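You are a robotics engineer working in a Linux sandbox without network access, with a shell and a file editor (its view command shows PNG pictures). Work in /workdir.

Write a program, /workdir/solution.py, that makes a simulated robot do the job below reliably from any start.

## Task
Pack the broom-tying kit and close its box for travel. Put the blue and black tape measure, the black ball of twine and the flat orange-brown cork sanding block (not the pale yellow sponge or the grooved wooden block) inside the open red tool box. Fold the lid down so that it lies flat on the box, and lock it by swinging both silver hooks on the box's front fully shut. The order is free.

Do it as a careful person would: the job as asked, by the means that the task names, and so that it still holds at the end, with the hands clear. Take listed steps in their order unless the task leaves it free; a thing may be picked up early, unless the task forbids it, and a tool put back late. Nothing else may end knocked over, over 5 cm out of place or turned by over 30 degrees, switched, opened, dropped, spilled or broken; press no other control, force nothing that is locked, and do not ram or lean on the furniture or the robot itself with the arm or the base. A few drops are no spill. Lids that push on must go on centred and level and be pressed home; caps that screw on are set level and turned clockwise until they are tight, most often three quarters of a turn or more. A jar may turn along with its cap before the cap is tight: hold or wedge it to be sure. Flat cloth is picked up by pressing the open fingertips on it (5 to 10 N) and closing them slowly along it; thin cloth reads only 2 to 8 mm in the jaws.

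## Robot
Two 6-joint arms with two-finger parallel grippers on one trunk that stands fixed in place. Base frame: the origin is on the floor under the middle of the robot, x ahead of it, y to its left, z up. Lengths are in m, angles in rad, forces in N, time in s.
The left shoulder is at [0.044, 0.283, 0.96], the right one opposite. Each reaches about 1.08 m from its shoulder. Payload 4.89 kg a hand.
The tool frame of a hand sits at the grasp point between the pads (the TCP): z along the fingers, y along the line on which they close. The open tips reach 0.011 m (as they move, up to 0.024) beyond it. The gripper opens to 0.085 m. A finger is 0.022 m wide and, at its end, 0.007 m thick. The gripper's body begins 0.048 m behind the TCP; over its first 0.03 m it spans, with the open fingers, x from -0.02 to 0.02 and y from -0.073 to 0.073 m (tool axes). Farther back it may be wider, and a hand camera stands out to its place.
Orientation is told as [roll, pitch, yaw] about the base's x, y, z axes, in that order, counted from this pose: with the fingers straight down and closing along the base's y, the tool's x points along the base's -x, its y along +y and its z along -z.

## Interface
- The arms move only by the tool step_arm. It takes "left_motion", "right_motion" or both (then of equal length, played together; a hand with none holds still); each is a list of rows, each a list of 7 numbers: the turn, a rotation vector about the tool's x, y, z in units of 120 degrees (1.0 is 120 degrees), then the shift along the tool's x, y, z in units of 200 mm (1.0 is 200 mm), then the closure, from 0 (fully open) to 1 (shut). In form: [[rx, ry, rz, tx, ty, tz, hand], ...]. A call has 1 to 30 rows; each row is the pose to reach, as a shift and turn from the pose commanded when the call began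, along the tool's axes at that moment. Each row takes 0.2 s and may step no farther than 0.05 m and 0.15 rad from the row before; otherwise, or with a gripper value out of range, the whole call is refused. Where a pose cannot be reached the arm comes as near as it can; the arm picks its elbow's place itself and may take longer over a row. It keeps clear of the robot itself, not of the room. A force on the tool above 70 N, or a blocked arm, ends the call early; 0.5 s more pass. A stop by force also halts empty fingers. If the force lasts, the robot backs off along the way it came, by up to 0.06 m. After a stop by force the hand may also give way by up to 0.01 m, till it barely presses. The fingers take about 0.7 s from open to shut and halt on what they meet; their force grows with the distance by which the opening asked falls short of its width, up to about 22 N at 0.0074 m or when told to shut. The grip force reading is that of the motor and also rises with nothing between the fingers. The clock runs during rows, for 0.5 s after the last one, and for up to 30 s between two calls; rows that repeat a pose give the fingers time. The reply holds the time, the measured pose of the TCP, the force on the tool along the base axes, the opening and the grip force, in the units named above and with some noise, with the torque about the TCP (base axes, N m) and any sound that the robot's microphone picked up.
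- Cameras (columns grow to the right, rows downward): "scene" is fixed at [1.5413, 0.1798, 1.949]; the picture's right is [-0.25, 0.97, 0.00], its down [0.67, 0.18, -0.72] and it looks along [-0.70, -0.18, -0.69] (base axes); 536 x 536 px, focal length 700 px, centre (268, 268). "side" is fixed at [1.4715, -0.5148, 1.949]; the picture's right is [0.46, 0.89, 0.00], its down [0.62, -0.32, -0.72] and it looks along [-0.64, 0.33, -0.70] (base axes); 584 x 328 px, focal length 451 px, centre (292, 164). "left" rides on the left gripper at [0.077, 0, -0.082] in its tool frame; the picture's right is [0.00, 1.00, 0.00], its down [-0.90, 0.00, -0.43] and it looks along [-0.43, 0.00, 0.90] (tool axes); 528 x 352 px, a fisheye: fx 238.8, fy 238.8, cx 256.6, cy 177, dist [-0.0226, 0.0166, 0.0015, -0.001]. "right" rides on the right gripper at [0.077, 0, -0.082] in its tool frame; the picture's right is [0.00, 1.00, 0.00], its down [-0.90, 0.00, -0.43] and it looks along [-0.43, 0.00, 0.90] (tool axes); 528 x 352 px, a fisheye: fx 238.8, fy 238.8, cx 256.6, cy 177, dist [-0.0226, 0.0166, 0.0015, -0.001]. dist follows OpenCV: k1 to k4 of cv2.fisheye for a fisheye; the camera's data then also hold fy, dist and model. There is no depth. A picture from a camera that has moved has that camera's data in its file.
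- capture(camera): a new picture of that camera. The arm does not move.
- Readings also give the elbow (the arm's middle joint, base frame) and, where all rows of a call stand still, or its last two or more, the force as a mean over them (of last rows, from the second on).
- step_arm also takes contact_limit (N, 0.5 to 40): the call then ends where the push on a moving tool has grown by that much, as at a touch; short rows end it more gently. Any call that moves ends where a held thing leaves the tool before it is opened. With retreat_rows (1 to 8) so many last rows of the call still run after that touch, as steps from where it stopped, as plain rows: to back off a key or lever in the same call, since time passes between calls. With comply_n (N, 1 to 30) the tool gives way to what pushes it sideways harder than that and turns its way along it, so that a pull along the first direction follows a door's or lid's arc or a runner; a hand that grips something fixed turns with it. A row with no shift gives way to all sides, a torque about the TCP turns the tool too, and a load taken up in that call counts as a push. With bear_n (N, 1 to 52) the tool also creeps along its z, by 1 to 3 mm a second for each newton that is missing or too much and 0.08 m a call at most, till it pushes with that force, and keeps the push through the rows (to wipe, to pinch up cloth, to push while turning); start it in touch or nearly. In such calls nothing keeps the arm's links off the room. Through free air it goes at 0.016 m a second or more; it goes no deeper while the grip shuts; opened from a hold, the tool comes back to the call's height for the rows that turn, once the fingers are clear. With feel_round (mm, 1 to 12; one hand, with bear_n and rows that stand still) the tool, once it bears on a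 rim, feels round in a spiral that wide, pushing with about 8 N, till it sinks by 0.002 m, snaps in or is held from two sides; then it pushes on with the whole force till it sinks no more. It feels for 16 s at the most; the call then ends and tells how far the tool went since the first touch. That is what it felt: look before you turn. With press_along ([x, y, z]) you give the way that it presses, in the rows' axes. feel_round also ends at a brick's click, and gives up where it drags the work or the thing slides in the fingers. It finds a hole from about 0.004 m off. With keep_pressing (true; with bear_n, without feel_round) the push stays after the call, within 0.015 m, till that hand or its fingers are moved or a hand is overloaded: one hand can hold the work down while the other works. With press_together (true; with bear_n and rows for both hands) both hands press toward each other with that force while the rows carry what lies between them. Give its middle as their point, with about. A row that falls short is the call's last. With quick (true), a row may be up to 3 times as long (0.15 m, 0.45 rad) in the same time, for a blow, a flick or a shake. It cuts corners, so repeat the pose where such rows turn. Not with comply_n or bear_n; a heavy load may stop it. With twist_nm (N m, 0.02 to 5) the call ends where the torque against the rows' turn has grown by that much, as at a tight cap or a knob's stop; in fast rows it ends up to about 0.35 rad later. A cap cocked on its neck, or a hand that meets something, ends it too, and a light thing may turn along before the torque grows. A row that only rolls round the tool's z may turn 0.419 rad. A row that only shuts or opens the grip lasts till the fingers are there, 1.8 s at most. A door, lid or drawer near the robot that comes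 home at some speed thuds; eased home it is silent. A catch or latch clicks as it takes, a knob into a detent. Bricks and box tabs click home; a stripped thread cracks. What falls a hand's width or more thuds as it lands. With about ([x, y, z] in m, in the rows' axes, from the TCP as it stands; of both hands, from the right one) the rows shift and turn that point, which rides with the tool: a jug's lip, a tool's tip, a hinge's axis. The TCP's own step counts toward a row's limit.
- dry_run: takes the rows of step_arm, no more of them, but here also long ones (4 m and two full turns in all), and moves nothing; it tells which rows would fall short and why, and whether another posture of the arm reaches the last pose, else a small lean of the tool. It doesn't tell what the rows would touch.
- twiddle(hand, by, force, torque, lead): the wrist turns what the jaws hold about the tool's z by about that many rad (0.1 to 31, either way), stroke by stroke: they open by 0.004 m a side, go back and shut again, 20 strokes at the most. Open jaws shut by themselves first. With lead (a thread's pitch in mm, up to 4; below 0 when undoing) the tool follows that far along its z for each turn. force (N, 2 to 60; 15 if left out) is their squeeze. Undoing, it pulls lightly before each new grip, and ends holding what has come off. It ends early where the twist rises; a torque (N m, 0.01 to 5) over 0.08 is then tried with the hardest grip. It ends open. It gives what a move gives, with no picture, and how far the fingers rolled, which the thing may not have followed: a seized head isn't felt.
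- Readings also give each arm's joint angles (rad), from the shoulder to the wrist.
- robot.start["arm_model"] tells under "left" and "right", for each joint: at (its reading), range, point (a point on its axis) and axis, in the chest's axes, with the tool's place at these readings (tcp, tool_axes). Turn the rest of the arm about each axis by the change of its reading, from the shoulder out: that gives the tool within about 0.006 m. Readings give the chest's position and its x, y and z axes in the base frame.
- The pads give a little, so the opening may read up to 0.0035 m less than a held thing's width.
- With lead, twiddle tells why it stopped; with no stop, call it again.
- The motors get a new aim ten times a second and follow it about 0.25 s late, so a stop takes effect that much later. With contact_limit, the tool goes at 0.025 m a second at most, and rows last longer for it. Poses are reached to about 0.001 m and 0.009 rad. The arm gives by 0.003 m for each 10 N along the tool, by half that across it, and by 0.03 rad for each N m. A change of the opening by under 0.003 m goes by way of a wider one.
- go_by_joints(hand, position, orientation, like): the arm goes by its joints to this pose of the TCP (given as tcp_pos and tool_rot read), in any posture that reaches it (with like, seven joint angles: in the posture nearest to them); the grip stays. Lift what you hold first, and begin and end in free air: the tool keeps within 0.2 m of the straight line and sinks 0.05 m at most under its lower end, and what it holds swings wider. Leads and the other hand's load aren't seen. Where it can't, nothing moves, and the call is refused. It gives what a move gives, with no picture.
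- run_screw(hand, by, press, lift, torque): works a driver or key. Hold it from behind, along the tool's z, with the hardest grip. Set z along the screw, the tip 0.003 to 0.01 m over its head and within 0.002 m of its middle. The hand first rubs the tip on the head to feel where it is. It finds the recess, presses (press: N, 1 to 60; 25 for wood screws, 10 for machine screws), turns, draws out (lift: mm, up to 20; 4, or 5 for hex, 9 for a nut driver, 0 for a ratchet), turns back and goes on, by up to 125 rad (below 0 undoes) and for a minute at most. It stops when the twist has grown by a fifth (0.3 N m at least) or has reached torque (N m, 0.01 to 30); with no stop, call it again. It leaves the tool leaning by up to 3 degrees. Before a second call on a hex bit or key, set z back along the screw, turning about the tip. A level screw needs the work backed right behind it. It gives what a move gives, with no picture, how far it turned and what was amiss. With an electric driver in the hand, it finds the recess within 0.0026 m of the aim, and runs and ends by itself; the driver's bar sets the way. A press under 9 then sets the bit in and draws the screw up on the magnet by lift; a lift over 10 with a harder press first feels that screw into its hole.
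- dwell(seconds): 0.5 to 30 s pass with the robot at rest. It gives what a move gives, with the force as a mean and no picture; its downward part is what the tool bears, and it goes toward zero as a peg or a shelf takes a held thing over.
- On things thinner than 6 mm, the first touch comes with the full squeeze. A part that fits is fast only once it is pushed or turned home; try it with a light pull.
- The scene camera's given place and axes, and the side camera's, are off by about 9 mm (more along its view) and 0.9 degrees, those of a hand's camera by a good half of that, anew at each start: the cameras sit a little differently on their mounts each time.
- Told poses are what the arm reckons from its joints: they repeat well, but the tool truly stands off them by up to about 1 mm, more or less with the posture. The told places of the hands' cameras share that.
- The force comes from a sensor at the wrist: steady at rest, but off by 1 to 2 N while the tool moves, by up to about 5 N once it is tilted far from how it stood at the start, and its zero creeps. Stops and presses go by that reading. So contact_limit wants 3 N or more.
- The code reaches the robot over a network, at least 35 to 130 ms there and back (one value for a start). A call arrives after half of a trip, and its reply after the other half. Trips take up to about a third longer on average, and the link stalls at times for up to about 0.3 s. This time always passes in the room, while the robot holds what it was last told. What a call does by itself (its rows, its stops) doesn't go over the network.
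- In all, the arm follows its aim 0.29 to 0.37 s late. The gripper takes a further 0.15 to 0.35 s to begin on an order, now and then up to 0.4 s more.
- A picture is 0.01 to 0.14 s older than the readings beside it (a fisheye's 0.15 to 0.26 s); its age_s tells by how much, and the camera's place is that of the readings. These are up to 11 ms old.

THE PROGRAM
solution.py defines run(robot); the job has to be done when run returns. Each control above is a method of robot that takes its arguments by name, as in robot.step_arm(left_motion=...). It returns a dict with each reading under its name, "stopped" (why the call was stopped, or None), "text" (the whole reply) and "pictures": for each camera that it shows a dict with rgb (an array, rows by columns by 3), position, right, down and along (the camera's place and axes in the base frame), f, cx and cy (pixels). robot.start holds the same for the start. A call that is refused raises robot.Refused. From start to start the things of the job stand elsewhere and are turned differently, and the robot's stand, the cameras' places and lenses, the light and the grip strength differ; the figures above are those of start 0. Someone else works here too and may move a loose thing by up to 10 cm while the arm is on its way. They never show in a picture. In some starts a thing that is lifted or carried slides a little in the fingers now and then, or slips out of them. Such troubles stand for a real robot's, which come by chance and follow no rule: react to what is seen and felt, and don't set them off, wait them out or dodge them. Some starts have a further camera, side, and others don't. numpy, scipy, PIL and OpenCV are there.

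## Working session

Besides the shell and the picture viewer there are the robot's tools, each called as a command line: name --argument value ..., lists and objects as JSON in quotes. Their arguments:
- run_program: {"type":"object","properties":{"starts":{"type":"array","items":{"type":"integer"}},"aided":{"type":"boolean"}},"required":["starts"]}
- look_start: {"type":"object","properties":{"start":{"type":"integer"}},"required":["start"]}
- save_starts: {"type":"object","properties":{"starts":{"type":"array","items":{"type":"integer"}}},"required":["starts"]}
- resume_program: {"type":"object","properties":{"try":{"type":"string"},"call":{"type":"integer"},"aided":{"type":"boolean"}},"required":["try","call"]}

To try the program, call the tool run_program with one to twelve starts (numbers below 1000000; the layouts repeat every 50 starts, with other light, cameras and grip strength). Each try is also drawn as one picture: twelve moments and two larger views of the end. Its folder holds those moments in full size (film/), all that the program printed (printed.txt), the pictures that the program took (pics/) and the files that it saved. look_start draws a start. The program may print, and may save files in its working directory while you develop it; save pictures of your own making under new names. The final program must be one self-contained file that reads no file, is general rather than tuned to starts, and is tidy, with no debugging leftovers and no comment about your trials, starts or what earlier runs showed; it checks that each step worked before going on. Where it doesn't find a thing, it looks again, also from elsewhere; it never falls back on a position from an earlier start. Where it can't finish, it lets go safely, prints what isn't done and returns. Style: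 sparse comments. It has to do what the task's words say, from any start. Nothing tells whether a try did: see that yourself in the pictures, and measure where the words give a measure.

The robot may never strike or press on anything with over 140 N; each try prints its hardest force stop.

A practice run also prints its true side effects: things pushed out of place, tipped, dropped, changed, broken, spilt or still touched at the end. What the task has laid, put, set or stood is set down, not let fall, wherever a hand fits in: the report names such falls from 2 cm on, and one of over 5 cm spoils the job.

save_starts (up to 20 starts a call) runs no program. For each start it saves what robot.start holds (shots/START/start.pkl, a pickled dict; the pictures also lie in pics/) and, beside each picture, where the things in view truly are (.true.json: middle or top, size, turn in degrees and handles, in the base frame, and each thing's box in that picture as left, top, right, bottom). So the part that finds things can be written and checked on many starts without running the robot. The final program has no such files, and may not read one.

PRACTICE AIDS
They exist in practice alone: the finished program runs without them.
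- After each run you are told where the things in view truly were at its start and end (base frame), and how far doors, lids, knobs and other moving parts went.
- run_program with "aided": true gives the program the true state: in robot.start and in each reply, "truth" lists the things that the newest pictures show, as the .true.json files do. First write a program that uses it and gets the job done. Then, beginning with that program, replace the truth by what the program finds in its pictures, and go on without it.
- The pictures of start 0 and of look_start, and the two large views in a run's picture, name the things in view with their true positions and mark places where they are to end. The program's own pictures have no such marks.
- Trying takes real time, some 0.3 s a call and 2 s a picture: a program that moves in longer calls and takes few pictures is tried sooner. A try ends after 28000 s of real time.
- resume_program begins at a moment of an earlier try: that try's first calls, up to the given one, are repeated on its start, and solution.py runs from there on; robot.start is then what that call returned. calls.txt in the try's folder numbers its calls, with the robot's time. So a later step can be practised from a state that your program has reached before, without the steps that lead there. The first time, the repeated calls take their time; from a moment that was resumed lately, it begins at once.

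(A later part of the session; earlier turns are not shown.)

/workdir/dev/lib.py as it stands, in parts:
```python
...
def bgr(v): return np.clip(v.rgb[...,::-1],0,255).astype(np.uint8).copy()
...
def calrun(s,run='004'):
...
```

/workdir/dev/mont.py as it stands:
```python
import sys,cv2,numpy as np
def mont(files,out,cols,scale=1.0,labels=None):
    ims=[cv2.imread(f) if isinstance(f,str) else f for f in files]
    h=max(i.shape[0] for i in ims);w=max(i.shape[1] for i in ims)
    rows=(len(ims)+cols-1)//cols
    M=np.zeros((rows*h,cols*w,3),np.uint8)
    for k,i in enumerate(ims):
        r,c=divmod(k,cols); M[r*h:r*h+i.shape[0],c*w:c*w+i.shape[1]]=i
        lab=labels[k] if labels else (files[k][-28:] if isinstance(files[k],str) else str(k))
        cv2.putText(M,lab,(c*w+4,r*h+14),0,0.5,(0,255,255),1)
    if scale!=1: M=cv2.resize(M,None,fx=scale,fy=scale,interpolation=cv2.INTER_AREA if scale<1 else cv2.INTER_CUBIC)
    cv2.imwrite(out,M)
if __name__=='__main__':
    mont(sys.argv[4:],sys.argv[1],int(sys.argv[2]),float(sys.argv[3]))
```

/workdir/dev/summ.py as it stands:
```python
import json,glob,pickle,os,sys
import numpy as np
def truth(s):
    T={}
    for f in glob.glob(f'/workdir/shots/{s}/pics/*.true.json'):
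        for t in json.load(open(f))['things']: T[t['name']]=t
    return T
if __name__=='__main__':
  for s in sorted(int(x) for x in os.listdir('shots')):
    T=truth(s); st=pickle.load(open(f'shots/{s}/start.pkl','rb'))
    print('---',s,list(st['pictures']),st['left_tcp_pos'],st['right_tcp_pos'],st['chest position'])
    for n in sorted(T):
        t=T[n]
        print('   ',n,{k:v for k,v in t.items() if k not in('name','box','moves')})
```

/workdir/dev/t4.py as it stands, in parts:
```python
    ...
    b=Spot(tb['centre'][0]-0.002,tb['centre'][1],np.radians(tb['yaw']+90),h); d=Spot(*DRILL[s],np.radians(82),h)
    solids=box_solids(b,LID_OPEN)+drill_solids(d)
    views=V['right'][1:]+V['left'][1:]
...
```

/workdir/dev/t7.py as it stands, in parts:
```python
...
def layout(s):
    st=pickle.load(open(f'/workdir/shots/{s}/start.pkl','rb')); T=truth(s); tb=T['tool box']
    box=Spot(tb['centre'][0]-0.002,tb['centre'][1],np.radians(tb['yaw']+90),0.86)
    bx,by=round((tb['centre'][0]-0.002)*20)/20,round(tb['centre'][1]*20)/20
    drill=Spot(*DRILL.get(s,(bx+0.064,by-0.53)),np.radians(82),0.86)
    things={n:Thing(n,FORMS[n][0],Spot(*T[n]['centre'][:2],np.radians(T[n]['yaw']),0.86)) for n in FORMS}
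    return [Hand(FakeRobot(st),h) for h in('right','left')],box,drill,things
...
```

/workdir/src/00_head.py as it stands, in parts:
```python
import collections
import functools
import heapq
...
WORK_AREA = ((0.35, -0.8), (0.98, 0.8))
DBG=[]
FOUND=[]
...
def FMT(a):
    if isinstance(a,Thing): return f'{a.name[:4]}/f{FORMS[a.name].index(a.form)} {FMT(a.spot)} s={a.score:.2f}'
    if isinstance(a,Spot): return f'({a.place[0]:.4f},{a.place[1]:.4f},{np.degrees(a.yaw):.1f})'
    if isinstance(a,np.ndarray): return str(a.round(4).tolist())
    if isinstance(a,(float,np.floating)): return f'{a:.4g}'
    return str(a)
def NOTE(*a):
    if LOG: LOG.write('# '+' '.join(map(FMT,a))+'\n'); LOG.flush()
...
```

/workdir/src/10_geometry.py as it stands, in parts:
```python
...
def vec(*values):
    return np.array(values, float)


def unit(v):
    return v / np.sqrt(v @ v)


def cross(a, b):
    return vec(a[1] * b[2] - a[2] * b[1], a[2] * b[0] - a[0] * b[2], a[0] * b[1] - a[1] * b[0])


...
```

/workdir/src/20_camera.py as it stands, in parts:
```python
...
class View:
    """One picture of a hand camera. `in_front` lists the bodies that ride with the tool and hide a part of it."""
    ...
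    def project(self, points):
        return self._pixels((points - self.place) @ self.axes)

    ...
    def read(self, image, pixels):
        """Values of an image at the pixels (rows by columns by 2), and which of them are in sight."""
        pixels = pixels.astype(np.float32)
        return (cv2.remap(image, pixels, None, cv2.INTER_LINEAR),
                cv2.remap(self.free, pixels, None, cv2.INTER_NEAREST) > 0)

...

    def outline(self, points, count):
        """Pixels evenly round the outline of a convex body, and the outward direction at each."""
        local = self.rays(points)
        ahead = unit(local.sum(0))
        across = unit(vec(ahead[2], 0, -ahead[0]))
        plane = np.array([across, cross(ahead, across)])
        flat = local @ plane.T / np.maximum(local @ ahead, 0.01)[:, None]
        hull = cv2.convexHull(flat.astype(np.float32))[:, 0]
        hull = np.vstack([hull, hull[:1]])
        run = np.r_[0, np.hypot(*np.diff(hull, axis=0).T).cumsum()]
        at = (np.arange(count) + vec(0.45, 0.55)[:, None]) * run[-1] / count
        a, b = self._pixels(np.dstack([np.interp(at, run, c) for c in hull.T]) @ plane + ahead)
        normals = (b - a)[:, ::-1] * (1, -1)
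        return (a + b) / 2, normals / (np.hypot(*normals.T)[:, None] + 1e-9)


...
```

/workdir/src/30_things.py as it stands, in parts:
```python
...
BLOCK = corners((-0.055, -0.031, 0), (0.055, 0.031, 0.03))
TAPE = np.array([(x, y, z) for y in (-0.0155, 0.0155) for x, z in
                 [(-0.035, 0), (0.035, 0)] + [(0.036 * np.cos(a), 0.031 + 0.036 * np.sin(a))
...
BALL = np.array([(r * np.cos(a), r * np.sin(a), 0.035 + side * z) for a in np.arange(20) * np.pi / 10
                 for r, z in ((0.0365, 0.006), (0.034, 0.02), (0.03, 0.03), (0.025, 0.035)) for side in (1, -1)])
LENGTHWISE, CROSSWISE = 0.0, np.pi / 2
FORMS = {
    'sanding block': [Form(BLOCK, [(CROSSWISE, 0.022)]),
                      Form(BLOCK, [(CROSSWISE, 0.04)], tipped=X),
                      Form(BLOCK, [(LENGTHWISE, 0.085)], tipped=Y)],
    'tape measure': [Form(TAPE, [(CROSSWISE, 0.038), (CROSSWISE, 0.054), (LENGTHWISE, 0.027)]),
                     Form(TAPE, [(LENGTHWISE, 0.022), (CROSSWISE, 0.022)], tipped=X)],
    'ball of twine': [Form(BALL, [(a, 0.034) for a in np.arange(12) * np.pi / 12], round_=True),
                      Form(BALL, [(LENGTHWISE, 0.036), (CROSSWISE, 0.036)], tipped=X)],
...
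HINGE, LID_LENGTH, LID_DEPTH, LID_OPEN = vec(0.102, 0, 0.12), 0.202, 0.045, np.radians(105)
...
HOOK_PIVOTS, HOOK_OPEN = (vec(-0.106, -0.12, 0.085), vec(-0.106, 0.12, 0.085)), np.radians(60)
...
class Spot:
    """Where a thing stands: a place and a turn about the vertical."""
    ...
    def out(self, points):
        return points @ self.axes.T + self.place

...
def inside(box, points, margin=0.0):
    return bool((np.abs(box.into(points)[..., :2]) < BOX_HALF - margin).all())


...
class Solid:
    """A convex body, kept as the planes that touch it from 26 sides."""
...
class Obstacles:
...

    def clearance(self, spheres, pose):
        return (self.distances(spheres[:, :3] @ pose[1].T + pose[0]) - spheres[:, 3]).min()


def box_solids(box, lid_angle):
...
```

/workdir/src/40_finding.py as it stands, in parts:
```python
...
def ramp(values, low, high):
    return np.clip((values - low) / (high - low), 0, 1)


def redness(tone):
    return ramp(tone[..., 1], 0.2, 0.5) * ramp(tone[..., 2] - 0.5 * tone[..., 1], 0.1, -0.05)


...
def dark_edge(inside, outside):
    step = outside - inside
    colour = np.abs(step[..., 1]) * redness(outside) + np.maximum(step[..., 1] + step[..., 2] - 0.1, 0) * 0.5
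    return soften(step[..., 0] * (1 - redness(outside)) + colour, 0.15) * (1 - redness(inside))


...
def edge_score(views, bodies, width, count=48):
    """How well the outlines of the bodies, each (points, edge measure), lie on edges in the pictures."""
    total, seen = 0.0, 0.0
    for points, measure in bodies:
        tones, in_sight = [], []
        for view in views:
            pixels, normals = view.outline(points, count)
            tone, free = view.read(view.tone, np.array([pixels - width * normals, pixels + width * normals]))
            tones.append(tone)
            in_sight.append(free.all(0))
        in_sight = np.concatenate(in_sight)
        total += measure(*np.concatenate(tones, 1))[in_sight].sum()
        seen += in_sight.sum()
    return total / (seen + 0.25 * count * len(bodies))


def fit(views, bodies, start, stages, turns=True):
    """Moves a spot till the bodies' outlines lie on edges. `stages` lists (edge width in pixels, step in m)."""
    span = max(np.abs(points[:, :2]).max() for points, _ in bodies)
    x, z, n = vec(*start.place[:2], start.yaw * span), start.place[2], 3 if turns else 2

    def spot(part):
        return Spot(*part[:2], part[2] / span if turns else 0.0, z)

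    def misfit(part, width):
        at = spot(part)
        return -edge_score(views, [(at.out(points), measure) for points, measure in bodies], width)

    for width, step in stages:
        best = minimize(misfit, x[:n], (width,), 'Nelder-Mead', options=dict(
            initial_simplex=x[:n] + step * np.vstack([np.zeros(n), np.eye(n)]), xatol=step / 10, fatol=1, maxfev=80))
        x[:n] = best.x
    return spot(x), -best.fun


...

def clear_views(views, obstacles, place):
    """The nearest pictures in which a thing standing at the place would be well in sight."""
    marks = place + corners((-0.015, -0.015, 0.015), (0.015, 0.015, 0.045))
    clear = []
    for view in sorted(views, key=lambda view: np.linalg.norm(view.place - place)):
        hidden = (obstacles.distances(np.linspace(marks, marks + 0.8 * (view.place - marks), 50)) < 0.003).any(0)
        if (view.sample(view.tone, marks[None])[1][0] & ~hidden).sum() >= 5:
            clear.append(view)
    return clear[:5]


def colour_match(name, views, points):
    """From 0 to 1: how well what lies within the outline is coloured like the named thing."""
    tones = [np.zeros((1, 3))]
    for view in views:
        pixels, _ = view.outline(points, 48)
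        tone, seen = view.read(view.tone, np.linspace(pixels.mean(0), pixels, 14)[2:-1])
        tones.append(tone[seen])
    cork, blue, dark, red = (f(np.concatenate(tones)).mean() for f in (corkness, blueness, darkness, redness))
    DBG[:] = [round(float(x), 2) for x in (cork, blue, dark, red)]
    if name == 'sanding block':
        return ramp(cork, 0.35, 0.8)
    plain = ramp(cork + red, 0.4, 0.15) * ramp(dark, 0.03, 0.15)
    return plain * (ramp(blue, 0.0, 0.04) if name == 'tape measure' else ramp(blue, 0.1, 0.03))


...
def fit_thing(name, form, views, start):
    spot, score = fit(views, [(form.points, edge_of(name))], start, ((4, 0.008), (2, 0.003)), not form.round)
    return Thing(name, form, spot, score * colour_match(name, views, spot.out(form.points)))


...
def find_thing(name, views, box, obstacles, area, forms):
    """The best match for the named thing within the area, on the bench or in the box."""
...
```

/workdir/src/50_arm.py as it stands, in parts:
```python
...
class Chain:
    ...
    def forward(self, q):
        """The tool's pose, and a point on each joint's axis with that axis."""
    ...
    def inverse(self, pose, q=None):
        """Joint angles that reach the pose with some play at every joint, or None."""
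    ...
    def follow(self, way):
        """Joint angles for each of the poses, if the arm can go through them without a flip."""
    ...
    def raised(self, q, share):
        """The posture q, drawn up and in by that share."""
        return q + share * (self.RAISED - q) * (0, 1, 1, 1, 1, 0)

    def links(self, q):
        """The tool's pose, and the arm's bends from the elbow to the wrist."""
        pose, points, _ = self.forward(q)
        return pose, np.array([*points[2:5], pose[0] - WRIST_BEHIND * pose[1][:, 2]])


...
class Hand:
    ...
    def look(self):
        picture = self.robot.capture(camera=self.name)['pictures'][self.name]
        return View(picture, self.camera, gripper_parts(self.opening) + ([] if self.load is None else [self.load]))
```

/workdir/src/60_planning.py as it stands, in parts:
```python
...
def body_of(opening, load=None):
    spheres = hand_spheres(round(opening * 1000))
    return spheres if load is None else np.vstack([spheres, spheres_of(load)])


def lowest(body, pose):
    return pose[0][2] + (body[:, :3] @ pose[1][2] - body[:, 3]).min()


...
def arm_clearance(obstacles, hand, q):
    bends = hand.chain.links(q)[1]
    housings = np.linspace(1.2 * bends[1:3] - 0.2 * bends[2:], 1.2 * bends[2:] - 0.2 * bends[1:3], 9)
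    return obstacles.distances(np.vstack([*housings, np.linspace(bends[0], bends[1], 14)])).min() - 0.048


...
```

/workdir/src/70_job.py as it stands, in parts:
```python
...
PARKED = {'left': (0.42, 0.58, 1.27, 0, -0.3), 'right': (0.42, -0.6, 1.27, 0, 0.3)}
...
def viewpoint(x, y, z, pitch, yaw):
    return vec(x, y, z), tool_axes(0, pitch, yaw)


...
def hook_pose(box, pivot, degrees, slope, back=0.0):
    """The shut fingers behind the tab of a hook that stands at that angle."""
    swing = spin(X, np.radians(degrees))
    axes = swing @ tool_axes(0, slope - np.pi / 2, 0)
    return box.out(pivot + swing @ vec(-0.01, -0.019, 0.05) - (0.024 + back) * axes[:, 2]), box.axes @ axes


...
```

View /workdir/view/a.png

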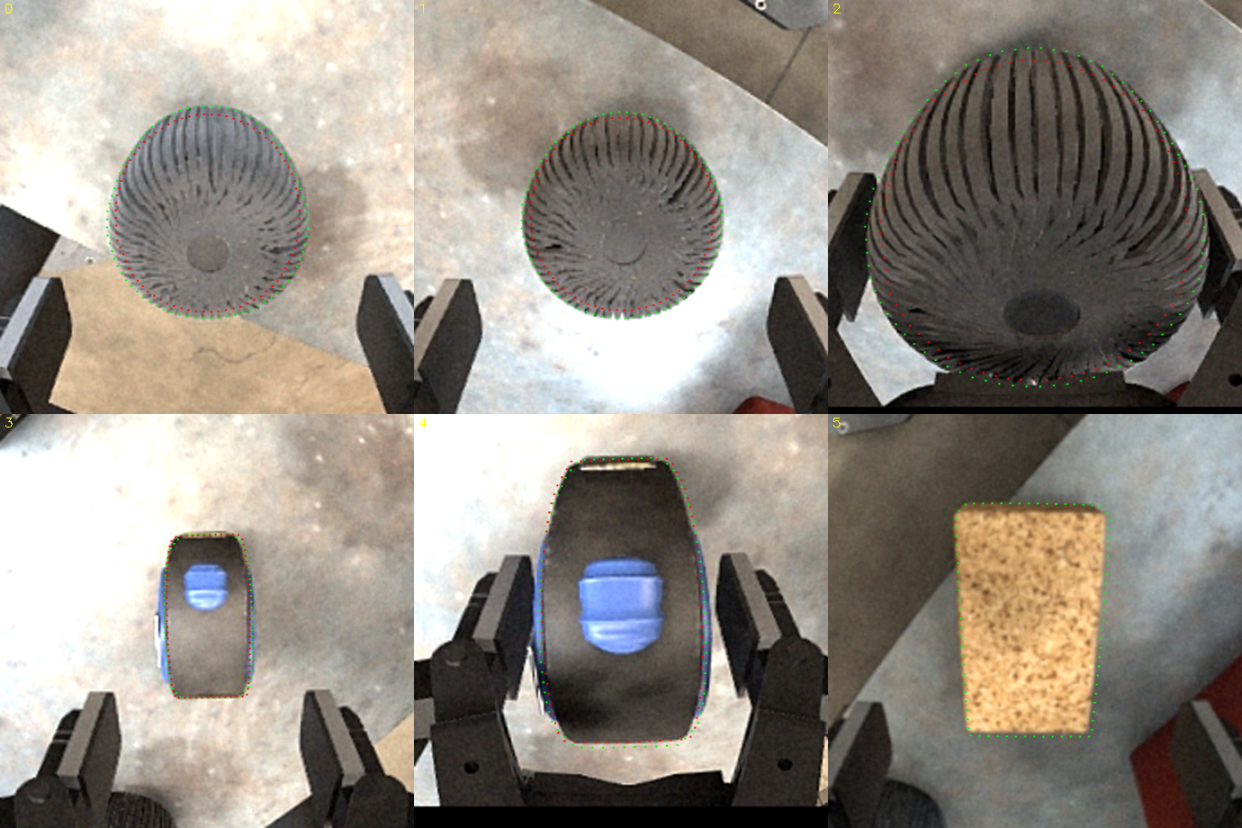

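```bash
cd /workdir/dev; cat > t10.py <<'EOF'
from lib import *
h,V=calrun(1,'008'); A={os.path.basename(v.file)[:3]:v for v in V['left']+V['right']}
sets=[([A[k] for k in ('084','119','122','124')]+V['right'][1:6],(0.57,-0.19))]
for s in (5,19,22,38):
    h_,W=calrun(s); c=truth(s)['ball of twine']['centre']; sets.append(([v for v in W['right'][1:6]],c[:2]))
def ball(r0,r1,R,r2,r3,zt):
    return np.array([(r*np.cos(a),r*np.sin(a),z) for r,z in ((r0,0.001),(r1,0.013),(R,0.028),(R,0.044),(r2,0.06),(r3,zt)) for a in np.arange(20)*np.pi/10])
sp=[fit(vs,[(ball(.027,.034,.038,.035,.027,.072),dark_edge)],Spot(*c,0,0.86),((3,.003),(2,.002)),False)[0] for vs,c in sets]
f=lambda x,w:-sum(edge_score(vs,[(p.out(ball(*x)),dark_edge)],w,64)*(3 if i==0 else 1) for i,((vs,c),p) in enumerate(zip(sets,sp)))/7
x=vec(.027,.034,.038,.035,.027,.072)
for w in (3,2,2):
    r=minimize(f,x,(w,),'Nelder-Mead',options=dict(initial_simplex=x+0.002*np.vstack([np.zeros(6),np.eye(6)]),maxfev=300,xatol=1e-4,fatol=1)); x=r.x; print(x.round(4),r.fun)
exec(open('/workdir/src/70_job.py').read()) if 'Job' not in globals() else None
from t7 import layout
hands,box,drill,things=layout(1); R,L=hands
for hand,pv in ((L,HOOK_PIVOTS[1]),(R,HOOK_PIVOTS[1]),(R,HOOK_PIVOTS[0])):
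  for slope in (45,60,70):
    way=[hook_pose(box,pv,a,np.radians(slope),b) for a,b in ((69,0.05),(69,0),(30,0),(-9,0),(8,0.06))]
    J=hand.chain.follow(way); O=Obstacles(box_solids(box,0)); body=body_of(0)
    print(hand.name,pv[1],slope,J and J[0].round(2),[round(O.clearance(body,w)*1000) for w in way],round(lowest(body,way[0])-0.86,3),J and [round(arm_clearance(O,hand,q),3) for q in J], J and hand.chain.links(J[0])[1][:,2].round(2))
    if J:
        q0=hand.chain.inverse(viewpoint(*PARKED[hand.name]))
        for sh in (0.1,0.2,0.35,0.6,1):
            p=hand.chain.forward(hand.chain.raised(J[0],sh))[0]; print('    ',sh,p[0].round(2),round(O.clearance(body,p),3),round(lowest(body,p)-0.86,3),end='')
        print()
EOF
python3 t10.py
```

```text
[0.0341 0.0379 0.0376 0.0363 0.0324 0.0598] -0.6930851768022934
[0.0307 0.0375 0.038  0.0362 0.0353 0.0624] -0.6631589796947945
[0.0307 0.0374 0.038  0.0361 0.0353 0.0625] -0.6631774245363794
left 0.12 45 [ 0.62  0.63  1.99  3.28  2.82 -0.42] [31, 1, -3, 8, 52] 0.063 [np.float32(0.14), np.float32(0.11), np.float32(0.174), np.float32(0.214), np.float32(0.249)] [1.3  0.96 0.96 1.03]
     0.1 [0.6  0.14 0.98] 0.021 0.091     0.2 [0.62 0.11 1.01] 0.007 0.122     0.35 [0.62 0.08 1.05] 0.016 0.163     0.6 [0.57 0.04 1.13] 0.111 0.243     1 [0.37 0.04 1.29] 0.364 0.403
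left 0.12 60 [0.62 0.53 1.77 2.12 2.82 0.39] [31, 1, -5, 6, 47] 0.072 [np.float32(0.087), np.float32(0.069), np.float32(0.165), np.float32(0.199), np.float32(0.253)] [1.33 1.06 1.06 1.04]
     0.1 [0.59 0.15 0.99] 0.037 0.104     0.2 [0.58 0.13 1.01] 0.046 0.13     0.35 [0.56 0.11 1.05] 0.066 0.167     0.6 [0.51 0.08 1.13] 0.153 0.245     1 [0.37 0.04 1.29] 0.363 0.403
left 0.12 70 [0.6  0.6  1.53 1.56 2.73 0.73] [20, 1, -6, 6, 42] 0.077 [np.float32(0.062), np.float32(0.031), np.float32(0.144), np.float32(0.18), np.float32(0.231)] [1.31 1.11 1.11 1.05]
     0.1 [0.59 0.15 1.  ] 0.03 0.114     0.2 [0.58 0.14 1.02] 0.056 0.141     0.35 [0.55 0.12 1.06] 0.084 0.18     0.6 [0.49 0.09 1.14] 0.17 0.254     1 [0.38 0.04 1.29] 0.359 0.403
right 0.12 45 [0.64 0.79 1.79 3.89 1.46 1.28] [31, 1, -3, 8, 52] 0.063 [np.float32(0.113), np.float32(0.079), np.float32(0.093), np.float32(0.137), np.float32(0.18)] [1.26 0.93 0.93 1.03]
     0.1 [0.6  0.18 0.99] 0.024 0.1     0.2 [0.6  0.18 1.02] 0.021 0.138     0.35 [0.6  0.17 1.07] 0.046 0.187     0.6 [0.55 0.12 1.16] 0.143 0.271     1 [ 0.36 -0.03  1.29] 0.369 0.403
right 0.12 60 [0.5  0.75 1.79 3.75 1.08 1.21] [31, 1, -5, 6, 47] 0.072 [np.float32(0.099), np.float32(0.068), np.float32(0.098), np.float32(0.15), np.float32(0.193)] [1.27 0.95 0.95 1.04]
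     0.1 [0.62 0.16 1.  ] 0.01 0.11     0.2 [0.63 0.15 1.03] -0.001 0.146     0.35 [0.63 0.13 1.07] 0.029 0.193     0.6 [0.59 0.08 1.16] 0.117 0.274     1 [ 0.41 -0.07  1.29] 0.333 0.403
right 0.12 70 [0.43 0.75 1.74 3.59 0.85 1.12] [20, 1, -6, 6, 42] 0.077 [np.float32(0.071), np.float32(0.043), np.float32(0.097), np.float32(0.158), np.float32(0.189)] [1.27 0.96 0.96 1.05]
     0.1 [0.63 0.15 1.  ] -0.001 0.116     0.2 [0.64 0.14 1.03] -0.011 0.152     0.35 [0.65 0.11 1.08] 0.034 0.199     0.6 [0.61 0.05 1.16] 0.114 0.278     1 [ 0.44 -0.1   1.29] 0.315 0.403
right -0.12 45 [0.15 0.61 2.27 4.14 0.99 1.13] [31, 1, -3, 8, 52] 0.063 [np.float32(0.242), np.float32(0.194), np.float32(0.179), np.float32(0.163), np.float32(0.238)] [1.31 0.93 0.93 1.03]
     0.1 [ 0.63 -0.08  0.97] 0.013 0.082     0.2 [ 0.66 -0.08  0.99] 0.01 0.109     0.35 [ 0.7  -0.1   1.03] 0.026 0.148     0.6 [ 0.69 -0.13  1.12] 0.104 0.233     1 [ 0.51 -0.22  1.29] 0.315 0.403
right -0.12 60 [0.02 0.55 2.21 3.79 0.64 0.93] [31, 1, -5, 6, 47] 0.072 [np.float32(0.23), np.float32(0.183), np.float32(0.177), np.float32(0.178), np.float32(0.255)] [1.32 0.96 0.96 1.04]
     0.1 [ 0.64 -0.1   0.98] 0.02 0.095     0.2 [ 0.68 -0.11  1.  ] 0.036 0.122     0.35 [ 0.71 -0.14  1.04] 0.063 0.159     0.6 [ 0.7  -0.19  1.13] 0.148 0.241     1 [ 0.53 -0.28  1.29] 0.337 0.403
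right -0.12 70 [-0.03  0.51  2.15  3.41  0.48  0.68] [29, 1, -6, 6, 42] 0.077 [np.float32(0.209), np.float32(0.166), np.float32(0.165), np.float32(0.179), np.float32(0.233)] [1.33 0.98 0.98 1.05]
     0.1 [ 0.65 -0.1   0.99] 0.026 0.101     0.2 [ 0.67 -0.12  1.01] 0.043 0.125     0.35 [ 0.7  -0.15  1.04] 0.073 0.161     0.6 [ 0.69 -0.2   1.13] 0.159 0.241     1 [ 0.54 -0.3   1.29] 0.348 0.403
```

```bash
cd /workdir; python3 - <<'EOF'
p='/workdir/src/30_things.py'; s=open(p).read()
s=s.replace("((0.0365, 0.006), (0.034, 0.02), (0.03, 0.03), (0.025, 0.035))","((0.0378, 0.008), (0.0365, 0.022), (0.033, 0.031), (0.028, 0.035))")
s=s.replace("for y in (-0.0155, 0.0155)","for y in (-0.016, 0.016)")
s=s.replace('''    def clearance(self''','''    def hide(self, eye, points):
        """Which of the points can't be seen from the eye."""
        start = (self.planes @ np.r_[eye, 1]).reshape(-1, len(Solid.SIDES), 1)
        rate = (self.planes[:, :3] @ (points - eye).T).reshape(-1, len(Solid.SIDES), len(points)) + 1e-9
        enter = np.where(rate < 0, -start / rate, 0).max(1)
        return (enter < np.where(rate > 0, -start / rate, 1).min(1).clip(0, 1)).any(0)

    def clearance(self''')
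open(p,'w').write(s)
p='/workdir/src/20_camera.py'; s=open(p).read()
s=s.replace('''    def outline(self, points, count):''','''    def past(self, obstacles, centre):
        """This picture, less the parts round the centre where an obstacle stands nearer."""
        distance, ahead = np.linalg.norm(centre - self.place), unit(centre - self.place)
        across = unit(cross(ahead, self.axes[:, 1]))
        steps = np.array(list(itertools.product(np.arange(-0.078, 0.08, 0.006), repeat=2)))
        points = centre - 0.02 * ahead + steps @ np.array([across, cross(ahead, across)])
        view = copy.copy(self)
        view.free = self.free.copy()
        for x, y in self.project(points[obstacles.hide(self.place, points)]):
            cv2.circle(view.free, (round(x), round(y)), round(1 + 0.005 * self.focal[0] / distance), 0, -1)
        return view

    def outline(self, points, count):''')
open(p,'w').write(s)
p='/workdir/src/00_head.py'; s=open(p).read()
s=s.replace("import collections\n","import copy\n")
open(p,'w').write(s)
p='/workdir/src/40_finding.py'; s=open(p).read()
a=s.index('def clear_views');b=s.index('def colour_match')
s=s[:a]+'''def clear_views(views, obstacles, place):
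    """The nearest pictures in which a thing standing at the place would be well in sight."""
    clear = []
    for view in sorted(views, key=lambda view: np.linalg.norm(view.place - place)):
        if len(clear) < 5 and np.linalg.norm(view.place - place) < 0.65:
            view = view.past(obstacles, place + 0.03 * Z)
            if view.read(view.tone, view.outline(place + 0.8 * BALL, 24)[0][None])[1].mean() > 0.55:
                clear.append(view)
    return clear


'''+s[b:]
s=s.replace('''        for view in views:
            pixels, normals = view.outline(points, count)
''','''        middle = points.mean(0)
        for view in views:
            pixels, normals = view.outline(points, count)
            normals *= width * max(1, 0.33 / np.linalg.norm(middle - view.place))
''').replace("np.array([pixels - width * normals, pixels + width * normals])","np.array([pixels - normals, pixels + normals])").replace("seen + 0.25 * count","seen + 0.15 * count")
s=s.replace("0.15) * (1 - redness(inside))","0.15) * ramp(inside[..., 1], 0.6, 0.3)")
open(p,'w').write(s)
p='/workdir/src/50_arm.py'; s=open(p).read()
s=s.replace("        return View(picture","        SAVE(self)\n        return View(picture")
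open(p,'w').write(s)
p='/workdir/src/00_head.py'; s=open(p).read()
s+='''LOOKS=[]
def SAVE(hand):
    import pickle
    LOOKS.append((hand.name,hand.opening,hand.load,hand.camera.mount,hand.camera.neutral)); pickle.dump(LOOKS,open('looks.pkl','wb')); NOTE('look',len(LOOKS)-1,hand.name)
'''
open(p,'w').write(s)
EOF
cat > dev/t11.py <<'EOF'
from lib import *
h,V=calrun(1,'008'); A={os.path.basename(v.file)[:3]:v for v in V['left']+V['right']}
box=Spot(0.75,0.15,0,h); O=Obstacles(box_solids(box,LID_OPEN))
def show(tag,name,vs,x,y,yaw,z):
    vs=clear_views(vs,O,vec(x,y,z)); t=fit_thing(name,FORMS[name][0],vs,Spot(x,y,np.radians(yaw),z)) if vs else None
    print(tag,len(vs),FMT(t),DBG)
for k in ('084','119','122','124'): show(k,'ball of twine',[A[k]],0.57,-0.19,0,h)
for k in ('061','064'): show(k,'tape measure',[A[k]],0.643,-0.341,136,h)
for k in ('039','042'): show(k,'sanding block',[A[k]],0.543,-0.015,130,h)
S2=[A[k] for k in '091 093 096 098 100 105 107 110 113 115'.split()]; S3=[A[k] for k in '139 142 145'.split()]
for tag,vs in (('079',[A['079']]),('135',[A['135']]),('S2',S2),('S3',S3)):
    show(tag,'tape measure',vs,0.748,0.128,45,h+.004); show(tag,'sanding block',vs,0.748,0.248,90,h+.004)
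for tag,vs in (('S2',S2),('S3',S3),('135',[A['135']])):
    for n in FORMS:
        t=find_thing(n,vs,box,O,WORK_AREA,FORMS[n]); print(tag,FMT(t),'|',*[FMT(f)[5:] for f in sorted(FOUND,key=lambda f:-f.score)[1:3]])
mont([bgr(v) for v in S3]+[bgr(A[k]) for k in('158','160','164')],'/workdir/view/a.png',3,0.75)
EOF
cd dev; python3 t11.py; sed -i 's/solids=box_solids(b,LID_OPEN)+drill_solids(d)/solids=Obstacles(box_solids(b,LID_OPEN)+drill_solids(d))/' t4.py; python3 t4.py | grep -v sand | cut -c1-120
```

```text
084 1 ball/f0 (0.5720,-0.1892,0.0) s=0.60 [0.0, 0.0, 0.21, 0.0]
119 1 ball/f0 (0.5691,-0.1897,0.0) s=0.68 [0.0, 0.0, 0.44, 0.0]
122 1 ball/f0 (0.5700,-0.1880,0.0) s=0.67 [0.0, 0.0, 0.47, 0.0]
124 1 ball/f0 (0.5709,-0.1924,0.0) s=0.49 [0.0, 0.0, 0.88, 0.0]
061 1 tape/f0 (0.6419,-0.3404,137.0) s=0.63 [0.0, 0.17, 0.15, 0.0]
064 1 tape/f0 (0.6543,-0.3328,109.7) s=0.53 [0.0, 0.34, 0.48, 0.0]
039 1 sand/f0 (0.5406,-0.0175,130.2) s=0.69 [0.98, 0.0, 0.0, 0.0]
042 0 None [0.98, 0.0, 0.0, 0.0]
079 1 tape/f0 (0.7497,0.1266,45.4) s=0.62 [0.0, 0.19, 0.15, 0.01]
079 1 sand/f0 (0.7492,0.2483,90.0) s=0.72 [0.98, 0.0, 0.0, 0.0]
135 1 tape/f0 (0.7500,0.1263,46.2) s=0.45 [0.0, 0.16, 0.12, 0.01]
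135 1 sand/f0 (0.7492,0.2479,90.1) s=0.72 [0.95, 0.0, 0.0, 0.0]
S2 4 tape/f0 (0.7464,0.1292,38.9) s=0.37 [0.0, 0.11, 0.24, 0.23]
S2 5 sand/f0 (0.7461,0.2478,90.9) s=0.73 [0.86, 0.0, 0.0, 0.04]
S3 2 tape/f0 (0.7465,0.1257,46.4) s=0.60 [0.0, 0.1, 0.26, 0.02]
S3 2 sand/f0 (0.7466,0.2469,90.0) s=0.68 [0.97, 0.0, 0.0, 0.0]
S2 sand/f0 (0.7466,0.2478,91.8) s=0.74 | f1 (0.7383,0.2474,89.6) s=0.61 f0 (0.8069,0.5801,93.7) s=0.23
S2 tape/f0 (0.7456,0.1283,40.2) s=0.39 | f1 (0.7582,0.1290,87.4) s=0.16 f1 (0.8175,-0.3348,93.1) s=0.02
S2 ball/f0 (0.5701,-0.1902,0.0) s=0.72 | f1 (0.5692,-0.1909,107.3) s=0.60 f1 (0.7621,-0.3531,173.1) s=0.33
S3 sand/f0 (0.7468,0.2467,90.3) s=0.68 | f1 (0.7528,0.2449,91.7) s=0.36 f2 (0.7413,0.2571,96.9) s=0.34
S3 tape/f0 (0.7466,0.1257,46.2) s=0.61 | f1 (0.7463,0.1314,98.6) s=0.39 f0 (0.6567,0.4683,2.2) s=0.00
S3 ball/f1 (0.7378,-0.0138,185.0) s=0.64 | f0 (0.7379,-0.0103,0.0) s=0.50 f1 (0.4630,0.0839,145.4) s=0.42
135 sand/f0 (0.7492,0.2480,89.9) s=0.72 | f1 (0.7433,0.2466,87.6) s=0.45 f2 (0.7662,0.2395,-3.6) s=0.42
135 tape/f0 (0.7500,0.1261,46.3) s=0.45 | f1 (0.7388,0.1287,-12.7) s=0.11
135 ball/f1 (0.7396,-0.0087,93.4) s=0.69 | f0 (0.7347,-0.0078,0.0) s=0.47 f0 (0.7598,0.1210,0.0) s=0.00
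0 tape f0 s=0.68 [0.0, 0.28, 0.31, 0.0] e=[-1.  0.] 1 alt=0.48 other=0.02@[0.94 0.7 ] 3.8
0 ball f0 s=0.60 [0.0, 0.0, 0.52, 0.0] e=[-2.  2.] 0 alt=0.53 other=0.25@[0.46 0.2 ] 6.2
1 tape f0 s=0.71 [0.0, 0.15, 0.33, 0.0] e=[ 0. -1.] 0 alt=0.43 other=0.01@[0.95 0.71] 4.6
1 ball f0 s=0.71 [0.0, 0.0, 0.37, 0.0] e=[ 0. -0.] -0 alt=0.60 other=0.24@[ 0.8  -0.79] 6.5
5 tape f0 s=0.71 [0.0, 0.3, 0.36, 0.0] e=[ 1. -2.] -1 alt=0.57 other=0.04@[0.94 0.66] 2.7
5 ball f0 s=0.63 [0.0, 0.0, 0.45, 0.0] e=[-1. -2.] -0 alt=0.57 other=0.27@[ 0.83 -0.57] 5.4
14 tape f0 s=0.69 [0.0, 0.28, 0.42, 0.0] e=[ 0. -0.] 0 alt=0.54 other=0.05@[0.94 0.73] 4.1
14 ball f0 s=0.54 [0.0, 0.0, 0.47, 0.0] e=[-1. -1.] 0 alt=0.48 other=0.31@[ 0.83 -0.75] 5.8
19 tape f0 s=0.77 [0.0, 0.18, 0.5, 0.0] e=[ 1. -1.] -2 alt=0.51 2.2
19 ball f0 s=0.65 [0.0, 0.0, 0.71, 0.0] e=[-1. -1.] -0 alt=0.60 other=0.30@[ 0.71 -0.8 ] 3.6
22 tape f0 s=0.71 [0.0, 0.15, 0.4, 0.0] e=[ 1. -2.] -0 alt=0.46 2.5
22 ball f0 s=0.65 [0.0, 0.0, 0.69, 0.0] e=[ 1. -1.] 0 alt=0.57 other=0.27@[ 0.71 -0.8 ] 3.5
26 tape f0 s=0.66 [0.0, 0.25, 0.45, 0.0] e=[-1. -2.] -1 alt=0.42 other=0.01@[0.86 0.71] 3.3
26 ball f0 s=0.74 [0.0, 0.0, 0.46, 0.0] e=[-2. -1.] 0 alt=0.67 other=0.42@[ 0.98 -0.7 ] 4.9
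29 tape f0 s=0.63 [0.0, 0.16, 0.39, 0.0] e=[2. 0.] 1 alt=0.45 3.0
29 ball f0 s=0.73 [0.0, 0.0, 0.5, 0.0] e=[ 0. -1.] 0 alt=0.65 other=0.51@[ 0.71 -0.78] 4.9
32 tape f0 s=0.67 [0.0, 0.11, 0.49, 0.0] e=[1. 0.] -2 alt=0.56 3.4
32 ball f0 s=0.73 [0.0, 0.0, 0.66, 0.0] e=[1. 1.] 0 alt=0.65 other=0.18@[0.54 0.25] 5.2
38 tape f0 s=0.68 [0.0, 0.18, 0.43, 0.0] e=[-0.  0.] 0 alt=0.46 3.6
38 ball f0 s=0.70 [0.0, 0.0, 0.67, 0.0] e=[-1.  1.] -0 alt=0.60 other=0.25@[ 0.93 -0.18] 6.4
```

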